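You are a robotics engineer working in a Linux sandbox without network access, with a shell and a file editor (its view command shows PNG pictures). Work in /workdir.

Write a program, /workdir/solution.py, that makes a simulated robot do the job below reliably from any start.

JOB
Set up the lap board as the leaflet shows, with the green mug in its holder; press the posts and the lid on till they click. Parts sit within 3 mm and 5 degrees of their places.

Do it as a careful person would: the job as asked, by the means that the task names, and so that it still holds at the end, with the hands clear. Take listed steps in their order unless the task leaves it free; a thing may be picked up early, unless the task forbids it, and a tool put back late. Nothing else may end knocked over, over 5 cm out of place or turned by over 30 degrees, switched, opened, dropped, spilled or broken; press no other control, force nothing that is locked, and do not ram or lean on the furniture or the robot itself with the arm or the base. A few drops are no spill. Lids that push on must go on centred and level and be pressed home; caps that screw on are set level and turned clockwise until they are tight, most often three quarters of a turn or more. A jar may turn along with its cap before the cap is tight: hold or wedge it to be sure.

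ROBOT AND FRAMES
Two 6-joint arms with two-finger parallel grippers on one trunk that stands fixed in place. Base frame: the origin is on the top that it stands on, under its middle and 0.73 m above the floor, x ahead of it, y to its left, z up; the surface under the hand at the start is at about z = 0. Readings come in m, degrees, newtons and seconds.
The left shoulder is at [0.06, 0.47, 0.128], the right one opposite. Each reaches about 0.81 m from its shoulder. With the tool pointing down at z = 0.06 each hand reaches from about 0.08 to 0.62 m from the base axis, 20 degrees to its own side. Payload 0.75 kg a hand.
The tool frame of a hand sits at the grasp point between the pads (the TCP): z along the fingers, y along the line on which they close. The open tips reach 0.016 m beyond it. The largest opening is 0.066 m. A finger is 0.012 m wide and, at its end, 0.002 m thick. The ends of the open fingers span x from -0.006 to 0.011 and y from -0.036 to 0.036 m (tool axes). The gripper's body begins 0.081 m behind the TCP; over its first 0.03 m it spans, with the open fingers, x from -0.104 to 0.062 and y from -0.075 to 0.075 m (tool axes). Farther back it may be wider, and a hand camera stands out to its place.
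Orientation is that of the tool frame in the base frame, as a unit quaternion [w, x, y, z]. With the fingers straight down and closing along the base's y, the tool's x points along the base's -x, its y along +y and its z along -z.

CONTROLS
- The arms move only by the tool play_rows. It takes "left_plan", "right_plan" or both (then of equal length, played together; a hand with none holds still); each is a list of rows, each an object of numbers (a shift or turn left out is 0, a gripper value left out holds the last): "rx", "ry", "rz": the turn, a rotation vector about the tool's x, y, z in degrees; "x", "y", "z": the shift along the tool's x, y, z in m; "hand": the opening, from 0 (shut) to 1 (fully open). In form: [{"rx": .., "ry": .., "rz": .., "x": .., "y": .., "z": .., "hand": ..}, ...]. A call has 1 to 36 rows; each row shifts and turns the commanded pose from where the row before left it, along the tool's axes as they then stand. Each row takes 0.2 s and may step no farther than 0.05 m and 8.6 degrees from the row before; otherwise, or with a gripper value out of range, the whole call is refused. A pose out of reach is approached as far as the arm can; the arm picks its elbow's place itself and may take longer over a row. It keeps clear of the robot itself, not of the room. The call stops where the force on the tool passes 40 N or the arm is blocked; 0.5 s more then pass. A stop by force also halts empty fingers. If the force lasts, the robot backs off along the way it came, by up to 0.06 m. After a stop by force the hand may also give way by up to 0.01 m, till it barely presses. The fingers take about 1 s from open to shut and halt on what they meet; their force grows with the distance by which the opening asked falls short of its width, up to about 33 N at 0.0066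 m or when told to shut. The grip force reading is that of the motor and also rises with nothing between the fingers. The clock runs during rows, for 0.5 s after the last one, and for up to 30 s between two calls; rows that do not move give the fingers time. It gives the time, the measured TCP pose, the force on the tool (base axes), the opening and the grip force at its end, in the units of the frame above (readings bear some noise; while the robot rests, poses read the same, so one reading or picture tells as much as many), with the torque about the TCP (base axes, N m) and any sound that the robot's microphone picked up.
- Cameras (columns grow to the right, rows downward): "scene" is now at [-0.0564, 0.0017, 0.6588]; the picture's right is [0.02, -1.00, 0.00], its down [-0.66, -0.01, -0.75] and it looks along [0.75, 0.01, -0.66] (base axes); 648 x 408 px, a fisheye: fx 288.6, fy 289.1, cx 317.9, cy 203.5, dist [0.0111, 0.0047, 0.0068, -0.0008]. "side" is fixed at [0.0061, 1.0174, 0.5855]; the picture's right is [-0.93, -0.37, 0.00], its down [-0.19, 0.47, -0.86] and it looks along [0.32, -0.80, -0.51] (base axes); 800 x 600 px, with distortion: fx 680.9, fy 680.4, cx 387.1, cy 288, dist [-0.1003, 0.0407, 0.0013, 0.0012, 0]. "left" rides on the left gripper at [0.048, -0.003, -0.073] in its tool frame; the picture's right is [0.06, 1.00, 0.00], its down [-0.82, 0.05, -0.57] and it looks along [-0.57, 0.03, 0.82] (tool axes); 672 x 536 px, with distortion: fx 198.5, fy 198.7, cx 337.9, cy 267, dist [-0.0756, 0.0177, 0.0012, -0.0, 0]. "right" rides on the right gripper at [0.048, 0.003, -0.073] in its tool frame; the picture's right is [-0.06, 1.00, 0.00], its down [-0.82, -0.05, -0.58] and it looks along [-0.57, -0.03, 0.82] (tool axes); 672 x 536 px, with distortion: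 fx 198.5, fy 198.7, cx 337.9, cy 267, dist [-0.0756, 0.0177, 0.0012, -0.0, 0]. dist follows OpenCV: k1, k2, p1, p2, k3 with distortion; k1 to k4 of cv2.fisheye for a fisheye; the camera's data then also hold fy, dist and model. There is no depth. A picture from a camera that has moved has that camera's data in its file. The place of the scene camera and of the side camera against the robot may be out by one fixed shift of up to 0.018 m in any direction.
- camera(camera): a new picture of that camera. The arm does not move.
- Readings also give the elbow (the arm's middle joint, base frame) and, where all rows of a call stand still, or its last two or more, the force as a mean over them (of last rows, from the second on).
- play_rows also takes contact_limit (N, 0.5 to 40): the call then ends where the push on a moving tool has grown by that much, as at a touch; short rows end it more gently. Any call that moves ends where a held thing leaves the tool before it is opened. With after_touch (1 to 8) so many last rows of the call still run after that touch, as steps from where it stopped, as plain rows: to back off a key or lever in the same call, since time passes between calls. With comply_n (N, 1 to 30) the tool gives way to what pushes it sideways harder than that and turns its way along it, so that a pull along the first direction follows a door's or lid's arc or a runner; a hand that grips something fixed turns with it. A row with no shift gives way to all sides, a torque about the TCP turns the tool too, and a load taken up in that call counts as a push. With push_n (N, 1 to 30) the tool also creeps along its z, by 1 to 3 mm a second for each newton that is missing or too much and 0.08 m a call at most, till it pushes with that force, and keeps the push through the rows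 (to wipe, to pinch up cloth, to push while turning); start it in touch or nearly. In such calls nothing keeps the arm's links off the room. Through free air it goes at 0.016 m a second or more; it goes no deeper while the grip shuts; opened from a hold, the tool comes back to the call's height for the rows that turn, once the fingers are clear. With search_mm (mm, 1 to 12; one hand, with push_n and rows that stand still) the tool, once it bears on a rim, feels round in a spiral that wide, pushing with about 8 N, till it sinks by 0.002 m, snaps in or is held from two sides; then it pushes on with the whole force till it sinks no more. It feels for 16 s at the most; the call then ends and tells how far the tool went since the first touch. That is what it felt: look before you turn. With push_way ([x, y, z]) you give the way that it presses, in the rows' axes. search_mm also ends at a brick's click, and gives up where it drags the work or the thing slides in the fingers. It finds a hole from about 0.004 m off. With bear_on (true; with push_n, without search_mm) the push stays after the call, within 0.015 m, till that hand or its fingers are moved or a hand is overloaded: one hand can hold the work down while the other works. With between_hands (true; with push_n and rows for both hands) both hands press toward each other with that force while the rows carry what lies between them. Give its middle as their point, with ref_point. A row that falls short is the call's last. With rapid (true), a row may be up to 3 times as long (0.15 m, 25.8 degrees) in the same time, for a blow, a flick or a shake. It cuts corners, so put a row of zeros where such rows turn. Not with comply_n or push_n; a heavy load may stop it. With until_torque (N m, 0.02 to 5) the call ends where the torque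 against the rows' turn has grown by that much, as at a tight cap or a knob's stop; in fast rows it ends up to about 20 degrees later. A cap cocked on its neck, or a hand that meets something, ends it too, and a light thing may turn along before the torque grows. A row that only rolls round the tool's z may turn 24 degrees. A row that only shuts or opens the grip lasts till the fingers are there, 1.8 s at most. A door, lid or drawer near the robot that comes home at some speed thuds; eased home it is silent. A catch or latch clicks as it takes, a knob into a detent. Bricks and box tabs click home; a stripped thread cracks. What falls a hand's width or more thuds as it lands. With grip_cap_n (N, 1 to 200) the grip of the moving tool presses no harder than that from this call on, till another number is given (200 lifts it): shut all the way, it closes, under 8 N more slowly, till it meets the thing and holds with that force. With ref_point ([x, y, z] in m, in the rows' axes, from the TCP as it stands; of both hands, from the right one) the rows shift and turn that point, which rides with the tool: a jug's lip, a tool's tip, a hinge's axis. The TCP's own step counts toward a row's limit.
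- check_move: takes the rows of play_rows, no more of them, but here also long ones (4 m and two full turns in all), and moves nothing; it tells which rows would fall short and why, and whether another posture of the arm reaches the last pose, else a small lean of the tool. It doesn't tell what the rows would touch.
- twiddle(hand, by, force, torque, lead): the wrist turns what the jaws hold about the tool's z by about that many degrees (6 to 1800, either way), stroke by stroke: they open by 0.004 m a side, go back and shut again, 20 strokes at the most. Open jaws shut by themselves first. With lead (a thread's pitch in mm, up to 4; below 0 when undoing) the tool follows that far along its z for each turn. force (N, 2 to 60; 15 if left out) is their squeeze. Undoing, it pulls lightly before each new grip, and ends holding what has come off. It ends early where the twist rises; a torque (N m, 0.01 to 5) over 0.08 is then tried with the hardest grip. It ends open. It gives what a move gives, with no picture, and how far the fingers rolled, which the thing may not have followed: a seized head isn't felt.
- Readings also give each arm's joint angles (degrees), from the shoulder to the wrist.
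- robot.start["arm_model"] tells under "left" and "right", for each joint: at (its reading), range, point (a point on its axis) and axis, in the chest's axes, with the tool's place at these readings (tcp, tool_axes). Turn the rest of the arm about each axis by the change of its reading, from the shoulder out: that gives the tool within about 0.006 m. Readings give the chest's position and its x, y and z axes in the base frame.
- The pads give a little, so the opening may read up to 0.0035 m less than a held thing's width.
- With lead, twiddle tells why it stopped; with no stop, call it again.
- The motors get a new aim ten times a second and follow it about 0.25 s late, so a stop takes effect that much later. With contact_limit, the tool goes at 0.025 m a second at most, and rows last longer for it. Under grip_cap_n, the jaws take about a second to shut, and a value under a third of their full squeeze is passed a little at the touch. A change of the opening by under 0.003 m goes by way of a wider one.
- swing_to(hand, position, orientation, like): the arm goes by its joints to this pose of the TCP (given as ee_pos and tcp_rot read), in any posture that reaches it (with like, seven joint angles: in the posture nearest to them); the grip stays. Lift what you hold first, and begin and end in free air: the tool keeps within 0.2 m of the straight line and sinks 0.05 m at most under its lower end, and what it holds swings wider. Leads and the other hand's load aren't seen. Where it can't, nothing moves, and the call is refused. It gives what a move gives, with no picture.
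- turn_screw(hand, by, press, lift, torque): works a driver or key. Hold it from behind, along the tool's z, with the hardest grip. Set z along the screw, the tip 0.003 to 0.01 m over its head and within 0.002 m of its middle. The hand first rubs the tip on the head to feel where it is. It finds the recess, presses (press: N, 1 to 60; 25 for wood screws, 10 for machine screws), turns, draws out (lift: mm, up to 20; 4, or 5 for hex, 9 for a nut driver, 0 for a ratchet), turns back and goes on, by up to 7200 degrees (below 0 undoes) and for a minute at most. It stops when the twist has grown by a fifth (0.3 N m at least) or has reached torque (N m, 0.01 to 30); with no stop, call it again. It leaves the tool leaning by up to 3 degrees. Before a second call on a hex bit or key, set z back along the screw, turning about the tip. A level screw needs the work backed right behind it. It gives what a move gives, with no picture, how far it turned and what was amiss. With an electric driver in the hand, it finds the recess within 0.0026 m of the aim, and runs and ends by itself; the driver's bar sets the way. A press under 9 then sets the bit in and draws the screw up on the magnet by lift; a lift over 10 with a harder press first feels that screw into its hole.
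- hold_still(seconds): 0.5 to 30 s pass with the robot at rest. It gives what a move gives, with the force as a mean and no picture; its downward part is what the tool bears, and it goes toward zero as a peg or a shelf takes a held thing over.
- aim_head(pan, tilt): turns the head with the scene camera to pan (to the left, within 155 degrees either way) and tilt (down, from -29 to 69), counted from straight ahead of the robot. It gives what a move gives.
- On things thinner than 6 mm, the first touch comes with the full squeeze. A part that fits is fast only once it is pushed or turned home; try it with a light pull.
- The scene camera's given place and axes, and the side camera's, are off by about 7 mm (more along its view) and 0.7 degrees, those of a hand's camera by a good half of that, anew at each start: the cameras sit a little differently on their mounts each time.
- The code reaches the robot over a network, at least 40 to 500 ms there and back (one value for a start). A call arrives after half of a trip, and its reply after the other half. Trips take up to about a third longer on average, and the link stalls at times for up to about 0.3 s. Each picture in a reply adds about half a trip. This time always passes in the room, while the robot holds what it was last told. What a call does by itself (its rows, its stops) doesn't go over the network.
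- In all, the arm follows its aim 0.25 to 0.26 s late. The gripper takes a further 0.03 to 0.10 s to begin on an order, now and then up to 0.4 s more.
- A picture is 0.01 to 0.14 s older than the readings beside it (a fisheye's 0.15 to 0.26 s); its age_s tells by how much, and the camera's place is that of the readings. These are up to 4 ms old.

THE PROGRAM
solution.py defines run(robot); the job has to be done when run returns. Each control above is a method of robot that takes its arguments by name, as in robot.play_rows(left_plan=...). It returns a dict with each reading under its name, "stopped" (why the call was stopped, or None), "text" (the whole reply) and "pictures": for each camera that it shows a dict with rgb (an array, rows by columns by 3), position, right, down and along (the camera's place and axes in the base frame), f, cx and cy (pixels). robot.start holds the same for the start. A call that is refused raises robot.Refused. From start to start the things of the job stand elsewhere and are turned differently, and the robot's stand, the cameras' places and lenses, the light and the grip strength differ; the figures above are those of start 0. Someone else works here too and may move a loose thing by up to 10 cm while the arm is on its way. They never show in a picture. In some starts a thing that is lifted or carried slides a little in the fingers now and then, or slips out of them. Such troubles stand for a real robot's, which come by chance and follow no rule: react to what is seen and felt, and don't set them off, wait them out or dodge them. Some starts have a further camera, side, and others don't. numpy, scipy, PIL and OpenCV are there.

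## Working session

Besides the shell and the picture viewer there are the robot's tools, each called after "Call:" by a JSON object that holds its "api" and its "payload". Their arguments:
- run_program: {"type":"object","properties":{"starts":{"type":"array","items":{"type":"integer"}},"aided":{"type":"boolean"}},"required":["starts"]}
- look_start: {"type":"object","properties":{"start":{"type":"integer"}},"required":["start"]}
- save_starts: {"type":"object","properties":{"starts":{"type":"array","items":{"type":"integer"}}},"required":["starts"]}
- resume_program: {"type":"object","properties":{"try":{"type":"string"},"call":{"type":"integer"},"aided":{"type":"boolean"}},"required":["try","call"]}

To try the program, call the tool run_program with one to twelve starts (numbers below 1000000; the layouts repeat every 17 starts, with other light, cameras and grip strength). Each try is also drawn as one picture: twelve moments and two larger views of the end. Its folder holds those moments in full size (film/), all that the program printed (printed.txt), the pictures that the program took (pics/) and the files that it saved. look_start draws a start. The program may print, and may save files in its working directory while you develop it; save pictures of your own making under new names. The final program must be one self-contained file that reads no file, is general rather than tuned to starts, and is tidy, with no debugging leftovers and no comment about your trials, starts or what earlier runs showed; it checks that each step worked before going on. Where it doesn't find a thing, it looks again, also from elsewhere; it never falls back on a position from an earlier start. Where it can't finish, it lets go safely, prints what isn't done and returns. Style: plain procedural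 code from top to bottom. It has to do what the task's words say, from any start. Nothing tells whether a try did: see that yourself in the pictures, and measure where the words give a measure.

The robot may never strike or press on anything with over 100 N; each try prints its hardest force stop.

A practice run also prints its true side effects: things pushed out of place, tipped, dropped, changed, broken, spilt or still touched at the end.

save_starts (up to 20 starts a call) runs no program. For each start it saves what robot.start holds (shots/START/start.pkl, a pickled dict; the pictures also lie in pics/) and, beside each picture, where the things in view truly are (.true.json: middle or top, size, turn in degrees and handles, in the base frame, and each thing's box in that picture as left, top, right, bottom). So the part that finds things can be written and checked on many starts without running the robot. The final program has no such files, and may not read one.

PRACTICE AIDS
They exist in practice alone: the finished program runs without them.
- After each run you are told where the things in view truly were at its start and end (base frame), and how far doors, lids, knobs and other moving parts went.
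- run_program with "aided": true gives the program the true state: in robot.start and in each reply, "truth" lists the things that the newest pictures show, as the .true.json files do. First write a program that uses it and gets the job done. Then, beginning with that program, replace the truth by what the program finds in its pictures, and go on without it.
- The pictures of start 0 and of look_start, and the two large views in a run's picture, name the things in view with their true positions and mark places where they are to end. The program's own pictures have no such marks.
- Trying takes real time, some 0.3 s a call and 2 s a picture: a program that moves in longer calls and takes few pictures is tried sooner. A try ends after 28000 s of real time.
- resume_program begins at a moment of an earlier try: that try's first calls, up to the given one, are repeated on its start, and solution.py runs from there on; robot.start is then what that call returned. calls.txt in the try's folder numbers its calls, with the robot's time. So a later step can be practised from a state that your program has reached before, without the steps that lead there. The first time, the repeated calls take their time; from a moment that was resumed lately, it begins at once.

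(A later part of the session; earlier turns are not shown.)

```bash
cd /workdir && awk -F'[][ ]' '($2>=201 && $2<=222) || ($2>=298 && $2<=316)' runs/018_start133/log.txt | grep -v -E "fit (leaflet|block|bowl|pad|cup|straw|spoon|post) " | cut -c1-175
```

```text
[201 311]     move l 2 at [331.6 -74.8  72.2] miss [-0.3  0.6 -1.2] [ 0.    0.01  0.19 -0.01 -0.03 -0.19] F [-2.4  4.6 -1.4] open 18.7
[201 311]    settle 5 miss [-0.3  0.5 -0.1] [0.5 0.4 0.2] bias [-0.16  0.37 -0.85 -0.17  0.52  0.18]
[201 311] SEAT left
[202 312] TEXT play_rows None heard: snap
[202 312]     move l 4 at [331.4 -75.4  58.3] miss [-0.2 -0.4  2. ] [-0.11 -0.08 -0.21  0.24  0.2  -0.09] F [ 1.  -2.4  4.6] open 18.7
[203 313]     press 3 2 miss [ 0.1 -0.4  2.2] [-0.  -0.3 -0. ] F [-2.3  4.5  3.6] open 18.7 clicked True
[204 314]     press 3 3 miss [-0.1  0.1 -0. ] [ 0.  0. -0.] F [-1.3  1.5  2.6] open 18.7 clicked True
[205 315]     press 0 1 miss [-0.   0.  -0.1] [ 0.  0. -0.] F [-1.5  2.4 -0.4] open 18.7 clicked True
[205 315] RELEASE left
[206 316]    fingers (30,) -> 29.6 0.1
[207 319]     move l 9 at [331.6 -76.5 116.7] miss [-0.2  0.2 -2.1] [-0.04 -0.09  0.57  0.07 -0.39 -0.17] F [-3.4  7.1 -1.9] open 29.6
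[207 319] PARK left
[208 324]     move l 22 at [260.4 469.4 360.1] miss [-2.1 -1.5 -2.8] [-0.24 -0.81  1.16 -0.19 -0.65 -0.07] F [ 0.9 -0.2  2.2] open 29.6
[208 324] PARK right
[208 324] SURVEY
[210 325] LOOK scene v210
[210 325]   fit board share 0.91 n 194 moved [ 0.4 -0.8 -0.3 -0.   0.2  0.1] ERR [ 5.8 -1.1  0.7] yaw 0.1 tilt 0.2/0 z [0.0, 0.028]
[210 325]   fit mug share 0.94 n 102 moved [-0.4 -0.1 -1.  -0.1  0.2  1.3] ERR [ 2.2 -1.2 -1.5] yaw 0.0 tilt 0.2/0 z [0.0, 0.125]
[210 325]   fit ring share 0.93 n 135 moved [-0.4 -0.5  2.2  0.  -0.  -0. ] ERR [7.9 1.6 2.2] yaw -0.1 tilt 0.1/0 z [0.0, 0.016]
[210 325]   fit lid share 1.00 n 62 moved [-2.5 -3.4 -0.2  0.   0.   1.3] ERR [ 2.2 -3.1 -0.7] yaw 0.0 tilt 0.0/0 z [0.0, 0.031]
[210 325] PICK left ring
[210 325] APPROACH left ring
[211 327]    fingers (30,) -> 29.6 0.1
[211 327]    plan left ring cost 11.5 tilt -25 [37. 21.  8.]
[212 329]     move l 9 at [260.9 482.3  55.4] miss [-1.4 -0.  -2.6] [-0.12  0.29  0.37  0.14 -0.41  0.08] F [0.  0.4 0.8] open 29.6
[214 330] LOOK left v214
[214 330]   fit ring share 0.95 n 159 moved [ 1.8 -1.8  3.1 -0.  -0.   0.1] ERR [10.2  0.3  3.1] yaw -0.0 tilt 0.0/0 z [0.0, 0.016]
[215 332]     move l 4 at [263.8 480.6  25.7] miss [-0.3  0.1 -2.3] [-0.12  0.52  0.02  0.15 -0.24  0.18] F [-0.3  0.6  1. ] open 29.6
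[216 333]     move l 2 at [263.9 479.5  26.9] miss [-0.1 -1.1 -0.8] [-0.12  0.06  0.12 -0.18 -0.23 -0.05] F [-0.2  0.4 -1.1] open 29.6
[216 333]    settle 1 miss [-0.1 -1.1 -1.1] [-0.1 -0.   0. ] bias [-0.39  0.36 -0.13 -0.18 -0.15  0.17]
[217 334]     move l 3 at [263.7 479.6   9.9] miss [-0.4 -1.   1.9] [-0.14 -0.21 -0.13 -0.12  0.53 -0.15] F [ 0.2 -0.4 15.7] open 29.5
[219 336] LOOK left v219
[219 336]   fit ring share 0.91 n 220 moved [ 0.1  0.2  3.   0.1 -0.1 -0.1] ERR [10.2  0.5  2.9] yaw -0.1 tilt 0.2/0 z [0.0, 0.016]
[219 336] TROUBLE pick the left hand does not get to its place
[219 336] CLEAR_HAND left
[221 339]     move l 5 at [263.2 479.1  66.3] miss [-0.5 -0.4 -0.5] [-0.15  0.01  0.13  0.04 -0.1  -0.2 ] F [ 0.1  0.4 -1.7] open 29.6
[221 339] PARK left
[222 342]     move l 9 at [258.4 472.6 360.3] miss [-4.1  1.6  0.3] [ 0.56 -0.71  0.39 -0.09  0.23  0.33] F [ 0.   0.9 -1.9] open 29.6
[222 342] CLEAR_HAND right
[298 441] LOOK right v298
[298 441]   fit mug share 0.86 n 84 moved [ 0.3  0.  -0.   0.1 -0.   0.4] ERR [ 5.  -0.6  2.5] yaw 0.0 tilt 0.4/0 z [0.031, 0.157]
[298 441]   fit mug share 0.84 n 86 moved [ 0.6  0.   0.1 -0.1 -0.1  0.8] ERR [ 5.1 -0.6  2.5] yaw 0.0 tilt 0.4/0 z [0.031, 0.157]
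[298 441]   fit board share 1.00 n 143 moved [ 0.2 -0.2 -0.1  0.1 -0.4  0.1] ERR [ 5.  -1.6  1. ] yaw -0.0 tilt 0.4/0 z [0.0, 0.028]
[298 441] RELEASE right
[299 443]    fingers (21,) -> 21.1 0.1
[300 445]     move r 7 at [ 376.2 -159.2  186.5] miss [-0.9 -0.1  0.1] [-0.01 -0.12  0.17  0.16  0.01  0.22] F [-0.6 -0.4 -1.5] open 21.1
[300 445] INSPECT right mug board
[302 446] LOOK right v302
[302 446]   fit board share 1.00 n 161 moved [ 0.2  0.  -0.4  0.1 -0.3 -0.1] ERR [ 5.3 -1.5  0.8] yaw -0.1 tilt 0.3/0 z [0.0, 0.028]
[302 446]   fit mug share 0.88 n 113 moved [ 0.4 -0.9  0.5  0.1  0.  -0.3] ERR [ 4.7 -0.6  0. ] yaw 0.0 tilt 0.1/0 z [0.029, 0.154]
[302 446]    misfit mug [1.  0.5 0.1]
[302 446] PARK left
[302 446] PARK right
[303 450]     move r 12 at [ 262.8 -469.6  364.7] miss [-1.3  2.7  2.7] [ 0.57 -0.19 -0.42  0.21  0.26  0.2 ] F [1.5 1.4 1.9] open 21.1
[303 450] SURVEY
[305 451] LOOK scene v305
[305 451]   fit board share 0.92 n 177 moved [ 1.1  0.4  0.1 -0.1  0.1  0.4] ERR [ 6.4 -1.1  1.1] yaw 0.4 tilt 0.2/0 z [0.0, 0.028]
[305 451]   fit mug share 0.87 n 54 moved [ 2.5 -1.5 -0.6  0.   0.   0.6] ERR [ 7.2 -2.1 -1.1] yaw 0.0 tilt 0.0/0 z [0.029, 0.154]
[305 451]   fit ring share 0.93 n 55 moved [-0.7 -1.3  0.8 -0.  -0.  -0.6] ERR [ 3.6 -3.2  0.8] yaw -0.7 tilt 0.0/0 z [0.076, 0.092]
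[305 451]   fit lid share 1.00 n 62 moved [-2.5 -3.4 -0.2  0.   0.   1.3] ERR [ 2.2 -3.1 -0.7] yaw 0.0 tilt 0.0/0 z [0.0, 0.031]
[305 451] PICK right lid
[305 451] APPROACH right lid
[306 453]    fingers (46,) -> 46.0 0.0
[306 453]    plan right lid cost 7.4 tilt 0 [ 0.  0. 19.]
[307 456]     move r 9 at [ 223.5 -359.1   68.9] miss [ 0.8 -3.5 -0.1] [-0.88 -0.26  0.23 -0.06  0.05 -0.85] F [ 0.3 -0.4  1.4] open 46.0
[309 457] LOOK right v309
[309 457]   fit lid share 1.00 n 130 moved [-1.  -1.4  2.8 -0.  -0.1  0. ] ERR [ 3.8 -1.   2.3] yaw 0.0 tilt 0.1/0 z [0.0, 0.031]
[310 458]     move r 4 at [ 221.3 -357.8   41.4] miss [-0.4 -0.8 -1.6] [-0.04  0.24  0.19 -0.09 -0.24  0.1 ] F [ 0.4 -1.1  0.9] open 46.0
[311 460]     move r 2 at [ 222.1 -356.5   43.9] miss [0.4 0.7 1.1] [ 0.19 -0.24 -0.06 -0.12  0.02 -0.04] F [ 0.1 -0.5 -2.5] open 46.0
[311 460]    settle 1 miss [0.3 0.6 0.9] [ 0.1 -0.3  0.3] bias [-0.18  0.24 -0.15 -0.06  0.05 -0.14]
[312 461]     move r 4 at [ 220.8 -357.1   18.6] miss [-1.  -0.  -0.4] [ 0.15  0.22 -0.08 -0.    0.26  0.38] F [-1.1 -1.7 11.3] open 46.0
[314 462] LOOK right v314
[314 462]   fit lid share 1.00 n 108 moved [-0.   0.1  3.1  0.  -0.1  0.2] ERR [ 3.7 -0.9  2.6] yaw 0.0 tilt 0.1/0 z [0.0, 0.031]
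[314 462] TROUBLE pick the right hand does not get to its place
[314 462] CLEAR_HAND left
[315 464] PARK left
[315 464] CLEAR_HAND right
```

```bash
cd /workdir && wc -l src/*.py && cat src/h_work.py
```

```text
  136 src/a_base.py
   55 src/b_things.py
   84 src/c_arm.py
  245 src/d_vision.py
  188 src/e_plan.py
  122 src/f_motion.py
  253 src/g_look.py
  373 src/h_work.py
 1456 total
# ---------------------------------------------------------------- handling the parts

def holding(arm):
    return 0.7 < arm.opening < PARTS[arm.held.name].width + 6


def measure_hold(w, arm, view, doubt=0.05):
    """Measures how the part sits in the fingers. A picture tells little about its distance from the camera,
    so that is trusted to within doubt, unless the part is seen to have slid."""
    thing, T, pinch = arm.held, tool(arm) @ arm.hold, tool(arm) @ pose(*PINCH)
    sight, wobble = pinch @ pose(ry=-28), np.array(PARTS[thing.name].wobble)
    fit = kept = fit_thing(w, view, thing, T, sight, [2, 2, doubt, *wobble], 13)
    slid = fit_thing(w, view, thing, T, pinch, [3, 2, 3, *wobble], 13)
    if beats(slid, kept, 0.075) or abs(unpose(inv(sight) @ kept.T @ inv(T) @ sight)[0]) > 1.5:
        fit = slid
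    if min(fit.share, kept.share) < 0.75:
        guesses = [*pinch @ pose(z=4, ry=[0, -12, 12, -28, 28]) @ inv(pinch) @ T, *pose(z=[-12, -20]) @ T]
        others = [fit_thing(w, view, thing, guess, pinch, [6, 4, 6, *2 * wobble], 24) for guess in guesses]
        fit = max([fit] + [other for other in others if beats(other, kept, 0.14)], key=score)
    if fit.share < 0.45 or not holding(arm):
        raise Trouble('the %s is not in the fingers as it should be' % thing.name)
    thing.T, arm.hold = fit.T, inv(tool(arm)) @ fit.T


def approach(w, arm, thing, goal):
    """Brings the open hand over a part, following it if it is moved, and gives a grip that suits its goal."""
    opening = pick_opening(thing, thing.T)
    set_fingers(w, arm, opening)
    for _ in range(4):
        grip, before = plan_move(w, arm, thing, thing.T, goal)[1], thing.T
        if grip is None:
            break
        travel(w, arm, solve_joints(arm, pose(z=pick_rise(thing)) @ way_in(thing, thing.T) @ grip))
        view = look(w, arm)
        for other in w.things:
            if other is not thing and not other.on and apart(other.T, thing.T) < 180:
                track(w, view, other, doubt=8)
        T = locate(w, view, thing, apply(grip, PINCH), 0.6)
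        if T is None:
            thing.T, thing.missed = NOWHERE, before
            raise Trouble('the %s is not where it was' % thing.name)
        thing.T = T
        change = unpose(inv(before @ grip) @ T @ grip)
        if (norm(change[:3]) < 15 and norm(change[3:]) < 12
                and effort(w, arm, T @ grip[None], pick_rise(thing), opening, thing, 8 * fallen(T))[0] < np.inf):
            return grip
    raise Trouble('the %s arm cannot get at the %s' % (arm.name, thing.name))


def is_fast(w, arm):
    """Tells whether the hand holds a post that has caught on a stud, so that the board follows a light pull."""
    board, foot = named(w, 'board'), pose(*(tool(arm) @ arm.hold)[:3, 3])
    if arm.held.name != 'post' or min(apart(board.T @ pose(*stud), foot) for stud in STUDS) > 8:
        return False
    glide(w, arm, pose(z=12) @ tool(arm), 5, False)
    arm.held.T = tool(arm) @ arm.hold
    fit = fit_thing(w, look(w, arm), board, pose(z=6) @ board.T, foot, [3, 3, 10, 3, 3, 2], 24)
    came_along = (fit.T @ inv(board.T) @ foot - foot)[2, 3]
    fast = came_along > (arm.held.T - foot)[2, 3] - 4
    if fast:
        glide(w, arm, pose(z=-came_along) @ tool(arm), 5, False)
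    return fast


def pick(w, arm, thing, goal):
    """Grips a part and lifts it. A post that turns out to be home already is let go again."""
    part = PARTS[thing.name]
    grip = approach(w, arm, thing, goal)
    heights = apply(thing.T, thing.kind.shape.corners)[:, 2]
    tips = apply(thing.T @ grip, fingers(part.width).corners)[:, 2].min()
    grip = inv(thing.T) @ pose(z=np.clip(heights.min() + 0.5 - tips, 0, 4)) @ thing.T @ grip
    above = min(heights.max() - apply(thing.T @ grip, PINCH)[0, 2] + 12, pick_rise(thing))
    ready = way_in(thing, thing.T)
    ready = pose(z=above * (ready is thing.T)) @ ready @ grip
    glide(w, arm, ready)
    settle(w, arm, ready, PINCH, np.clip((arm.opening - part.width) / 8, 1, 2))
    glide(w, arm, thing.T @ grip)
    if not track(w, look(w, arm), thing, apply(grip, PINCH)):
        raise Trouble('the %s is not between the fingers' % thing.name)
    settle(w, arm, thing.T @ grip, PINCH, 1.1)
    arm.held, arm.hold = thing, inv(tool(arm)) @ thing.T
    for other in w.things:
        other.goal = goal if other is thing else NOWHERE
    set_fingers(w, arm, 0)
    if not holding(arm):
        raise Trouble('the fingers missed the %s' % thing.name)
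    if is_fast(w, arm):
        release(w, arm)
    else:
        height = max(pick_rise(thing), (part.depth + 20) * (apart(thing.T, goal) < 15))
        glide(w, arm, pose(z=height) @ tool(arm), 8)
        measure_hold(w, arm, look(w, arm), 0.3)


def push_home(w, arm, T, click):
    """Presses on the held part at the tool pose T: lightly, then harder up to the force click until it clicks."""
    foot = arm.hold[:3, 3]
    press(w, arm, T, foot, [1, 3])
    for force in range(10, click + 1, 4):
        if not w.clicked:
            press(w, arm, T, foot, [force - 2, force])
    if click:
        press(w, arm, tool(arm), foot, [8, 5, 3])
    press(w, arm, tool(arm), foot, [0])


def seat(w, arm, goal, depth, click):
    """Lowers the held part by depth to the pose goal, unless it is held up, and tells whether it is home."""
    T = goal @ inv(arm.hold)
    w.clicked = False
    for height in range(depth - 8, 8, -25):
        glide(w, arm, pose(z=height) @ T, 7, False)
        if tool(arm)[2, 3] > T[2, 3] + height + 4.5:
            press(w, arm, pose(z=height) @ T, PINCH, [2, 4])
        if tool(arm)[2, 3] > T[2, 3] + height + 4.5:
            return False
    glide(w, arm, T, 7, False)
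    push_home(w, arm, T, click)
    if click:
        return w.clicked or is_fast(w, arm)
    return (tool(arm) @ arm.hold)[2, 3] < goal[2, 3] + max(4.5, depth / 8)


def centre(w, arm, base, spot):
    """Evens out the play of the held part in its place, holding it just off the bottom."""
    height = (tool(arm) @ arm.hold)[2, 3] + 1.5
    for _ in range(3):
        view = look(w, arm)
        measure_hold(w, arm, view)
        track_base(w, view, base, spot[:3, 3])
        goal = base.T @ spot
        if apart(arm.held.T, goal) < PARTS[arm.held.name].play:
            return
        settle(w, arm, pose(z=height - goal[2, 3]) @ goal @ inv(arm.hold), arm.hold[:3, 3], 0.8)


def release(w, arm):
    thing = arm.held
    thing.T = tool(arm) @ arm.hold
    set_fingers(w, arm, PARTS[thing.name].release)
    arm.held = None
    glide(w, arm, pose(z=pick_rise(thing) - 10) @ tool(arm), 8)


def measure_swing(w, arm, base):
    """Measures with the scene camera how a long part, whose foot the hand can't see, hangs over its base."""
    view = look(w)
    fit = fit_thing(w, view, base, base.T, base.T, [5, 5, 1, 0.1, 0.1, 0.1], 5)
    if fit.share > 0.7 and fit.count > 20:
        view.T = pose(*(base.T - fit.T)[:3, 3]) @ view.T
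        fit = fit_thing(w, view, arm.held, arm.held.T, tool(arm) @ pose(*PINCH), [1, 0.1, 1, 0.03, 4, 0.03], 10)
        if fit.share > 0.7 and fit.count > 20:
            foot = (inv(tool(arm)) @ fit.T)[:3, 3]
            swing = np.degrees(np.cross(unit(arm.hold[:3, 3] - PINCH), unit(foot - PINCH))[1])
            arm.hold = pose(*PINCH, ry=swing) @ pose(*-PINCH) @ arm.hold


def line_up(w, arm, base, spot, depth):
    """Brings the held part just over a spot on a base, unless it slides in by itself.
    Gives its goal, or None if it has turned in the fingers."""
    frame = base or Record(T=pose())
    planned, mouth = frame.T @ spot @ inv(arm.hold), spot[:3, 3] + [0, 0, depth]
    blind = base and not in_sight(arm, arm.hold)
    back = solve_joints(arm, pose(*-140 * unit(planned[:2, 2]), depth + 20) @ planned)
    if blind and leeway(arm, back) > 0 and clearance(w, arm, back, arm.opening, arm.held, load_of(arm)) > 10:
        travel(w, arm, back)
        track_base(w, look(w, arm), base, mouth)
    travel(w, arm, solve_joints(arm, pose(z=depth + 20) @ planned))
    for height, tolerance in ((7, 2), (4, 0.7)):
        view = look(w, arm)
        measure_hold(w, arm, view)
        if blind:
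            measure_swing(w, arm, base)
        elif base:
            track_base(w, view, base, mouth)
        if norm((arm.held.T - frame.T @ spot)[:3, 3]) < min(depth - 4, 4):
            return arm.held.T
        T = frame.T @ spot @ inv(arm.hold)
        if norm(unpose(inv(planned) @ T)[3:]) > 4:
            return None
        settle(w, arm, pose(z=depth + height) @ T, arm.hold[:3, 3], tolerance)
    return frame.T @ spot


def place(w, arm, base, spot, depth):
    """Sets the held part on a spot on a base (None: the table) and lets go. Where it doesn't go in, it is tried
    again, and then a little to each side. Gives the spot, turned as the part came to sit."""
    thing, part = arm.held, PARTS[arm.held.name]
    spots = spot @ symmetries(thing)
    for attempt, aside in enumerate([(0, 0), (0, 0), (0, 0), (2, 0), (-2, 0), (0, 2), (0, -2)]):
        poses = (base.T if base else pose()) @ spots @ inv(arm.hold)
        costs = effort(w, arm, poses, depth + 20, part.release, thing, slack=3)
        costs += norm(unpose(inv(tool(arm)) @ poses)[:, 3:], axis=1) / 10 * bool(attempt)
        if costs.min() == np.inf:
            break
        spot = spots[costs.argmin()]
        goal = line_up(w, arm, base, spot @ pose(*aside), depth)
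        if goal is None:
            continue
        if seat(w, arm, goal, depth, part.click if base else 0):
            if base and part.play:
                centre(w, arm, base, spot)
            release(w, arm)
            return spot
        glide(w, arm, pose(z=depth + 20) @ goal @ inv(arm.hold), 8)
    raise Trouble('the %s does not go into its place' % thing.name)


def inspect(w, arm, thing, base, spot):
    """Checks that a part which has been let go sits in its place."""
    view, top = look(w, arm), pose(z=0.8 * thing.kind.bulk[:, 6].max())
    track_base(w, view, base, spot[:3, 3])
    goal = base.T @ spot
    fit = fit_thing(w, view, thing, goal, goal @ top, [3, 3, 0.4, 0.5, 0.5, 3], 10)
    x, y, z, rx, ry, rz = unpose(inv(goal @ top) @ fit.T @ top)
    misfit = np.array([np.hypot(x, y), abs(z), norm([rx, ry, rz * bool(thing.kind.period)])])
    _say('   misfit', thing.name, misfit.round(1))  #dbg
    limits = [2.6, 3.5, 4] if PARTS[thing.name].play else [5, 4, 4.5]
    if (misfit > limits).any() or fit.count > 25 and fit.share < 0.5 or fit.glint < -4:
        raise Trouble('the %s does not sit well' % thing.name)
    thing.T = goal @ pose(x, y)


def resting_places(w, thing, lying):
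    """Where a part can stand or lie for a while: a base, a spot on it, the depth to go in, and the pose there."""
    if thing.name == 'straw' and not lying:
        return [(named(w, 'block'), IN_BLOCK, 40, named(w, 'block').T @ IN_BLOCK)]
    x, y = np.reshape(np.meshgrid(range(60, 541, 60), range(-510, 511, 60)), (2, -1, 1))
    spots = (pose(x, y) @ np.reshape(stances(thing.kind, lying)[:36:4], (-1, 4, 4))).reshape(-1, 4, 4)
    points = apply(spots, thing.kind.skin) * [1, 1, 0] + [0, 0, 5]
    gaps = [box_gaps(apply(inv(other.T), points), other.kind.bulk) for other in w.things if other is not thing]
    gaps = np.min(gaps + [box_gaps(points, FIXTURES) - 20, points[..., 0] + 30], (0, 2))
    return [(None, spot, 0, spot) for spot in sorted(spots[gaps > 25], key=lambda spot: apart(spot, thing.T))]


def relay(w, thing, goal, limit):
    """Moves a part to where it can be gripped better for its goal, if that costs less than limit.
    A fallen part may have to be laid down another way before it can be stood up."""
    best, stands, least = None, [], least_effort(w, thing, thing.T)
    for *place_there, T in resting_places(w, thing, False) + resting_places(w, thing, True):
        if limit <= least or fallen(T) and (limit < least + 80 or not fallen(thing.T)):
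            break
        ends = [(goal, 0)] + sorted(stands, key=lambda stand: apart(stand[0], T) + stand[1])[:int(fallen(T))]
        onward = min(least_cost(w, thing, T, end) + rest for end, rest in ends)
        if not fallen(T):
            stands.append((T, onward + 5))
        for arm in w.arms if onward < limit else []:
            cost = plan_move(w, arm, thing, thing.T, T)[0] + onward + 5 * fallen(T)
            if cost < limit:
                limit, best = cost, (arm, T, place_there)
    if best:
        arm, T, place_there = best
        pick(w, arm, thing, T)
        if arm.held:
            place(w, arm, *place_there)
    return bool(best)


def do_step(w, step):
    """Takes the handiest part for a step to its place, or first to where it is handier."""
    part = PARTS[step.name]
    base = named(w, part.base)
    goal = base.T @ step.spot
    loose = [thing for thing in w.things if thing.name == step.name and not thing.on]
    for thing in loose:
        if thing.T is NOWHERE:
            hunt(w, thing)
        if thing.name == 'straw' and fallen(thing.T):
            ends = thing.T.copy(), end_for_end(thing, thing.T)
            costs = [min(least_cost(w, thing, T, goal), least_effort(w, thing, T) + 100) for T in ends]
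            thing.T = ends[int(costs[1] + 20 < costs[0])]
    loose = [thing for thing in loose if apart(thing.T, goal) < 70] or loose
    options = [(plan_move(w, arm, thing, thing.T, goal)[0], arm, thing) for thing in loose for arm in w.arms]
    cost, arm, thing = min(options, key=lambda option: option[0])
    if cost < 40 or not relay(w, thing, goal, cost - 15):
        pick(w, arm, thing, goal)
        spot = place(w, arm, base, step.spot, part.depth) if arm.held else step.spot
        if part.click:
            thing.T = base.T @ spot
        else:
            inspect(w, arm, thing, base, spot)
        step.thing, thing.on = thing, base
        for arm in w.arms:
            arm.failures = []


def clear_hand(w, arm):
    """After a trouble: sets down what the hand still holds, opens it and takes it away."""
    read(w, w.robot.hold_still(seconds=1))
    if arm.held and not holding(arm):
        set_fingers(w, arm, max(PARTS[arm.held.name].release, arm.opening + 8))
        arm.held.T, arm.held = NOWHERE, None
    if arm.held and is_fast(w, arm):
        release(w, arm)
    if tool(arm)[2, 3] < 280:
        rise(w, arm, 60 + (PARTS[arm.held.name].depth if arm.held else 0))
    if arm.held:
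        thing, grips = arm.held, symmetries(arm.held) @ inv(arm.hold)
        places = resting_places(w, thing, False) + resting_places(w, thing, True)
        costs = [effort(w, arm, T @ grips, depth + 20, PARTS[thing.name].opening, thing).min()
                 + apart(T, tool(arm)) / 150 - 50 * T[2, 2] for _, _, depth, T in places]
        if min(costs, default=np.inf) == np.inf:
            raise Trouble('there is no place to set the %s down' % thing.name)
        place(w, arm, *places[np.argmin(costs)][:3])
    park(w, arm)


def let_go(w, arm):
    """As the last resort: lowers what the hand holds until it touches, opens the hand and lifts it."""
    if arm.held:
        down = dict(zip('xyz', (-0.012 * tool(arm)[2, :3]).tolist()))
        with suppress(Trouble):
            send(w, arm, [down] * 36, contact_limit=10)
        set_fingers(w, arm, arm.opening + 12)
        arm.held.T, arm.held = NOWHERE, None
        guess_command(arm)
    rise(w, arm, 80)


def recover(w):
    """Gets both hands empty and clear, by the gentlest means that works."""
    for arm in w.arms:
        arm.failures.append(joints(arm))
        for remedy in (clear_hand, clear_hand, let_go):
            try:
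                remedy(w, arm)
                break
            except (Trouble, w.robot.Refused) as trouble:
                print('Trouble:', trouble)


# ---------------------------------------------------------------- the job

def wake(robot):
    """What the program knows at the start: its arms, and things that it has yet to find."""
    w = Record(robot=robot, clicked=False, scene_error=pose(), calibrated=False,
               things=[Record(name=name, kind=KINDS[name], T=NOWHERE, goal=NOWHERE, missed=NOWHERE, on=None)
                       for name in [*KINDS, 'post', 'post']],
               arms=[Record(name=name, stand=pose(), offsets=np.zeros(6), bias=np.zeros(6), held=None, failures=[])
                     for name in SIDES])
    read(w, robot.start)
    for arm in w.arms:
        arm.given_mount = arm.mount = inv(tool(arm)) @ camera_pose(robot.start['pictures'][arm.name])
        guess_command(arm)
    robot.aim_head(pan=0, tilt=58)
    return w


def run(robot):
    w = wake(robot)
    places = ([('pad', HOLDER)] + [('post', stud) for stud in STUDS]
              + [('ring', HOLDER), ('mug', HOLDER), ('lid', (0, 0)), ('straw', (0, 0)),
                 ('cup', CUP_RIM), ('bowl', BOWL_RIM), ('spoon', SLOT)])
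    todo = steps = [Record(name=name, spot=pose(*at, PARTS[name].seat), thing=None, tries=0) for name, at in places]
    while todo and todo[0].tries < 10:
        todo[0].tries += 1
        try:
            for arm in w.arms:
                if not w.calibrated:
                    rise(w, arm, max(310 - tool(arm)[2, 3], 0))
                park(w, arm)
            survey(w)
            todo = [step for step in steps if not (step.thing and step.thing.on)]
            if not w.calibrated:
                calibrate(w)
                far = [norm((named(w, 'board').T @ step.spot)[:3, 3] - shoulder(w.arms[0])) for step in steps[1:4]]
                steps[1:4] = [steps[1 + i] for i in np.argsort(far)[::-1]]
            elif todo:
                do_step(w, todo[0])
        except (Trouble, robot.Refused) as trouble:
            print('Trouble:', trouble)
            recover(w)
    print('Not done: ' + ', '.join(step.name for step in todo) if todo else 'The lap board is set up.')
```

```bash
cd /workdir && cat src/g_look.py
```

```text
# ---------------------------------------------------------------- finding things

NOWHERE = pose(-9000, 0, -9000)
IN_BLOCK = pose(z=5)


def camera_pose(picture):
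    turn = Rotation.from_matrix(np.transpose([picture['right'], picture['down'], picture['along']]))
    return pose(*np.multiply(picture['position'], 1000), *turn.as_rotvec(degrees=True))


def look(w, arm=None):
    """A view from an arm's camera, or from the scene camera."""
    read(w, w.robot.hold_still(seconds=0.5))
    name = arm.name if arm else 'scene'
    picture = w.robot.camera(camera=name)['pictures'][name]
    balls = [arm_balls(other, joints(other), other.opening) for other in w.arms if other is not arm]
    balls = [np.concatenate(each) for each in zip(*balls)]
    return make_view(picture, tool(arm) @ arm.mount if arm else camera_pose(picture) @ w.scene_error, balls, arm)


def fit_thing(w, view, thing, T, about, spread, reach):
    others = [(other.kind.shape, other.T) for other in w.things if other is not thing]
    if view.arm:
        others.append((fingers(view.arm.opening), tool(view.arm)))
    return fit_outline(view, thing.kind.shape, T, others, about, spread, reach)


def fit_resting(w, view, thing, T, point=(0, 0, 0), doubt=10):
    """Fits a thing that rests within about doubt of the pose T, truest at the given point of it.
    It keeps its tilt and its height; the fit's rise tells how much higher it seemed to be."""
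    about = pose(*apply(T, point)[0])
    far = norm(about[:3, 3] - view.T[:3, 3])
    reach = np.clip(doubt * (4 if thing.name in ('board', 'leaflet') else 1) * view.lens['f'] / far, 5, 18)
    tilt = 1 if thing.name == 'straw' else 0.3
    fit = fit_thing(w, view, thing, T, about, [doubt, doubt, 0.6 + far / 250, tilt, tilt, doubt], reach)
    x, y, fit.rise, _, _, yaw = unpose(inv(about) @ fit.T @ inv(T) @ about)
    fit.T = about @ pose(x, y, rz=yaw if thing.kind.period or T[2, 2] < 0.99 else 0) @ inv(about) @ T
    return fit


def shift(w, thing, T):
    """Notes a thing's new pose, and takes along what stands on it."""
    for other in w.things:
        if other.on is thing:
            shift(w, other, T @ inv(thing.T) @ other.T)
    thing.T = T


def named(w, name):
    return next(thing for thing in w.things if thing.name == name)


def apart(A, B):
    """How far two poses lie apart, seen from above."""
    return norm(A[:2, 3] - B[:2, 3])


def end_for_end(thing, T):
    """The pose T turned half round the middle of the thing's main colour, which looks much the same."""
    middle = pose(*apply(T, (thing.kind.marks.min(0) + thing.kind.marks.max(0)) / 2)[0])
    return middle @ pose(rz=180) @ inv(middle) @ T


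def mistaken(thing, T, other):
    """Tells whether a thing at the pose T would lie largely inside another one of its colour."""
    gaps = box_gaps(apply(inv(other.T) @ T, thing.kind.marks), other.kind.bulk)
    return other.kind.colour == thing.kind.colour and np.median(gaps) < 2


def search(w, view, thing, lying):
    """Fits of a thing, upright or lying, wherever a view shows its colour and no other thing accounts for it."""
    if thing.name == 'straw' and not lying:
        fit = fit_resting(w, view, thing, named(w, 'block').T @ IN_BLOCK)
        fit.T = named(w, 'block').T @ IN_BLOCK
        return [fit]
    taken, spots = view.robot.copy(), TABLE.copy()
    if view.arm:
        for corners in np.split(fingers(view.arm.opening).corners, 2):
            paint(view, taken, apply(tool(view.arm), corners))
    for other in w.things:
        if other is not thing and (other.name == 'leaflet' or other.kind.colour == thing.kind.colour):
            paint(view, taken, apply(other.T, other.kind.shape.corners))
        elif other is not thing and other.name in ('board', 'block'):
            spots[box_gaps(apply(inv(other.T), TABLE + [0, 0, 9]), other.kind.bulk) < 0, 2] = other.kind.bulk[0, 6]
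    poses = stances(thing.kind, lying)
    found = sightings(view, thing.kind, poses[:3] + poses[-2:] if thing.name == 'leaflet' else poses, spots, taken)
    if lying or thing.name in ('board', 'spoon'):
        found += [end_for_end(thing, T) for T in found]
    fits = [fit_resting(w, view, thing, T, thing.kind.marks.mean(0)) for T in found]
    return [fit for fit in fits if not any(mistaken(thing, fit.T, other) for other in w.things if other is not thing)]


def locate(w, view, thing, point=(0, 0, 0), least=0.7):
    """A thing's pose in a view, be it where it was or elsewhere; None if the view doesn't show it."""
    fits = [fit_resting(w, view, thing, thing.T, point)]
    if fits[0].share < 0.75:
        fits += [fit_resting(w, view, thing, thing.goal, point)] + search(w, view, thing, False)
        if thing.kind.lying and max(fit.share for fit in fits) < (0.7 if thing.goal is NOWHERE else 0.93):
            fits += search(w, view, thing, True)
    best = max(fits, key=score)
    if thing.name == 'spoon' or thing.name == 'post' and fallen(best.T):
        turned = fit_resting(w, view, thing, end_for_end(thing, best.T), point)
        best = turned if turned.glint > best.glint and turned.share > least else best
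    if view.arm and 0.3 < best.share < 0.8 and thing.name in PARTS:
        askew = fit_thing(w, view, thing, best.T, pose(*apply(best.T, point)[0]), [8] * 6, 18)
        best = askew if askew.score > best.score + 0.15 else best
    return best.T if best.share > least else None


def track(w, view, thing, point=(0, 0, 0), doubt=3):
    """Measures a thing anew in a hand's view, and tells whether it is still there, as far as that shows.
    Things rest at known heights, so a height that seems to be off is put down to the arm."""
    fit = fit_resting(w, view, thing, thing.T, point, doubt)
    if fit.share > 0.7 and fit.count > 20:
        shift(w, thing, fit.T)
        view.T, view.arm.stand = pose(z=-fit.rise) @ [view.T, view.arm.stand]
    return fit.share > 0.4 or fit.count < 25


def track_base(w, view, base, point):
    """Measures the board, and what stands on it as a base, near a point of the base."""
    board = named(w, 'board')
    if base.on:
        track(w, view, board, apply(inv(board.T) @ base.T, point) * [1, 1, 0])
    if not track(w, view, base, point):
        raise Trouble('the %s is not where it was' % base.name)


def survey(w):
    """Follows up with the scene camera whatever is missing or has been moved."""
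    view = look(w)
    for thing in w.things:
        fit = fit_resting(w, view, thing, thing.T)
        if thing.T is NOWHERE or fit.count > 20 and fit.share < (0.3 if thing.on else 0.6):
            T = locate(w, view, thing, least=0.85 if thing.on else 0.7)
            if T is not None and apart(T, thing.T if thing.on else thing.missed) > 20:
                shift(w, thing, T)
                thing.on = None
        elif fit.share > 0.7 and not thing.on and apart(fit.T, thing.T) > 8 and thing.name != 'straw':
            shift(w, thing, fit.T)


def hunt(w, thing):
    """Looks for a missing thing with the hand cameras, from all over the table."""
    for least in (0.7, 0.5):
        for arm in w.arms:
            for waist in (35, -10, -50, -85):
                travel(w, arm, np.array([waist * SIDES[arm.name], 0, 70, 0, 95, 0]))
                T = locate(w, look(w, arm), thing, least=least)
                if T is not None:
                    shift(w, thing, T)
                    park(w, arm)
                    return
            park(w, arm)
    raise Trouble('the %s is nowhere to be seen' % thing.name)


# ---------------------------------------------------------------- calibration

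def viewpoints(w, arm, count):
    """Joint angles from which the hand camera sees the whole board, as unlike each other as may be."""
    middle = named(w, 'board').T[:3, 3]
    x, y, _ = middle - shoulder(arm)
    aside, tilt, roll, far = np.reshape(np.meshgrid([0, -15, 15, -30, 30], [30, 0, 15, 45], [0, -60, 60],
                                                    [220, 180, 260]), (4, -1))
    q = solve_joints(arm, pose(*middle, rz=np.degrees(np.arctan2(y, x))) @ pose(rx=aside) @ pose(ry=180 - tilt)
                     @ pose(z=-far, rz=roll))
    q = q[(leeway(arm, q) > 5) & (clearance(w, arm, q, 66) > 70)]
    if len(q) < count:
        raise Trouble('there is no room to look at the board')
    chosen = [q[0]]
    while len(chosen) < count:
        chosen.append(q[norm((q[:, None] - chosen) * [1, 1, 1, 1, 1, 0.5], axis=-1).min(1).argmax()])
    return chosen[:1] + sorted(chosen[1:], key=lambda q: q[5])


def measurement(view, fit, about):
    """A fitted pose in the camera's frame, with the weights for its errors."""
    doubt = 4 * inv(fit.firmness)[:6, :6] + np.diag([0.28, 0.28, 0.28, 0.14, 0.14, 0.14]) ** 2
    return Record(T=inv(view.T) @ fit.T @ about, weights=inv(np.linalg.cholesky(doubt)))


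def measure_board(w, view):
    """The board's pose in a view whose own pose may be well off."""
    board = named(w, 'board')
    fit = fit_thing(w, view, board, board.T, board.T, [30, 30, 15, 5, 5, 8], 45 if view.arm else 13)
    if fit.share < 0.75:
        fit = max([fit_thing(w, view, board, board.T @ pose(x, y), board.T, [30, 30, 15, 5, 5, 8], 24)
                   for x in (-30, 0, 30) for y in (-30, 0, 30)], key=score)
    fit = fit_thing(w, view, board, fit.T, fit.T, [30, 30, 30, 8, 8, 8], 4)
    return measurement(view, fit, pose()) if fit.share > 0.75 else None


def measure_fingers(view):
    """The pose of the point between the open fingers in the hand camera's frame."""
    T = tool(view.arm)
    fit = fit_outline(view, fingers(view.arm.opening), T, [], T @ pose(*PINCH), [6, 6, 6, 1, 1, 1], 18)
    return measurement(view, fit, pose(*PINCH)) if fit.share > 0.75 else None


def adjust(w, shots):
    """Finds the joints' offsets, the arms' stands, the cameras' mounts and the board's pose that explain the
    shots best. Tells the worst error that is left, in standard deviations."""
    board = named(w, 'board')
    level = pose(*unpose(board.T) * [1, 1, 0, 0, 0, 1])
    spread = np.array([[1.5, 0.6, 0.8, 4, 2, 5], [4, 4, 4, 0.4, 0.4, 0.4], [6, 4, 1, 0.4, 0.4, 0]] * 2
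                      + [[12, 12, 12, 0.7, 0.7, 0.7], [99, 99, 0.3, 0.02, 0.02, 20]])

    def errors(x):
        rows = x.reshape(8, 6) * spread
        for arm, (offsets, mount, stand) in zip(w.arms, (rows[:3], rows[3:6])):
            arm.offsets, arm.mount = offsets, pose(*mount) @ arm.given_mount
            arm.stand = pose(*shoulder(arm)) @ pose(*stand) @ pose(*-shoulder(arm))
        w.scene_error, board.T = pose(*rows[6]), level @ pose(*rows[7])
        misses = [x]
        for arm, reading, target, seen in shots:
            camera = tool(arm, reading + arm.offsets) @ arm.mount if arm else reading @ w.scene_error
            expected = inv(arm.mount) @ pose(*PINCH) if target == 'fingers' else inv(camera) @ board.T
            misses.append(seen.weights @ unpose(inv(seen.T) @ expected))
        return np.concatenate(misses)

    misses = errors(least_squares(errors, np.zeros(48), method='lm', xtol=1e-4, ftol=1e-4).x)
    board.T = pose(*unpose(board.T) * [1, 1, 0, 0, 0, 1])
    return abs(misses).max()


def calibrate(w):
    """Looks at the board with all cameras to learn where the arms and the cameras truly are."""
    if named(w, 'board').T is NOWHERE:
        hunt(w, named(w, 'board'))
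    view = look(w)
    shots = [(None, camera_pose(view.lens), 'board', measure_board(w, view))]
    for arm in w.arms:
        for q in viewpoints(w, arm, 6):
            travel(w, arm, q)
            view = look(w, arm)
            shots += [(arm, arm.reading, 'board', measure_board(w, view)),
                      (arm, arm.reading, 'fingers', measure_fingers(view))]
            shots = [shot for shot in shots if shot[3]]
            if adjust(w, shots) > 8:
                adjust(w, [])
                raise Trouble('the views of the board disagree')
        targets = [target for by, _, target, _ in shots if by is arm]
        if targets.count('board') < 4 or 'fingers' not in targets:
            raise Trouble('the %s camera did not see the board well' % arm.name)
        park(w, arm)
    for thing in w.things:
        if thing.name not in ('board', 'leaflet'):
            thing.T = NOWHERE
    w.calibrated = True
```

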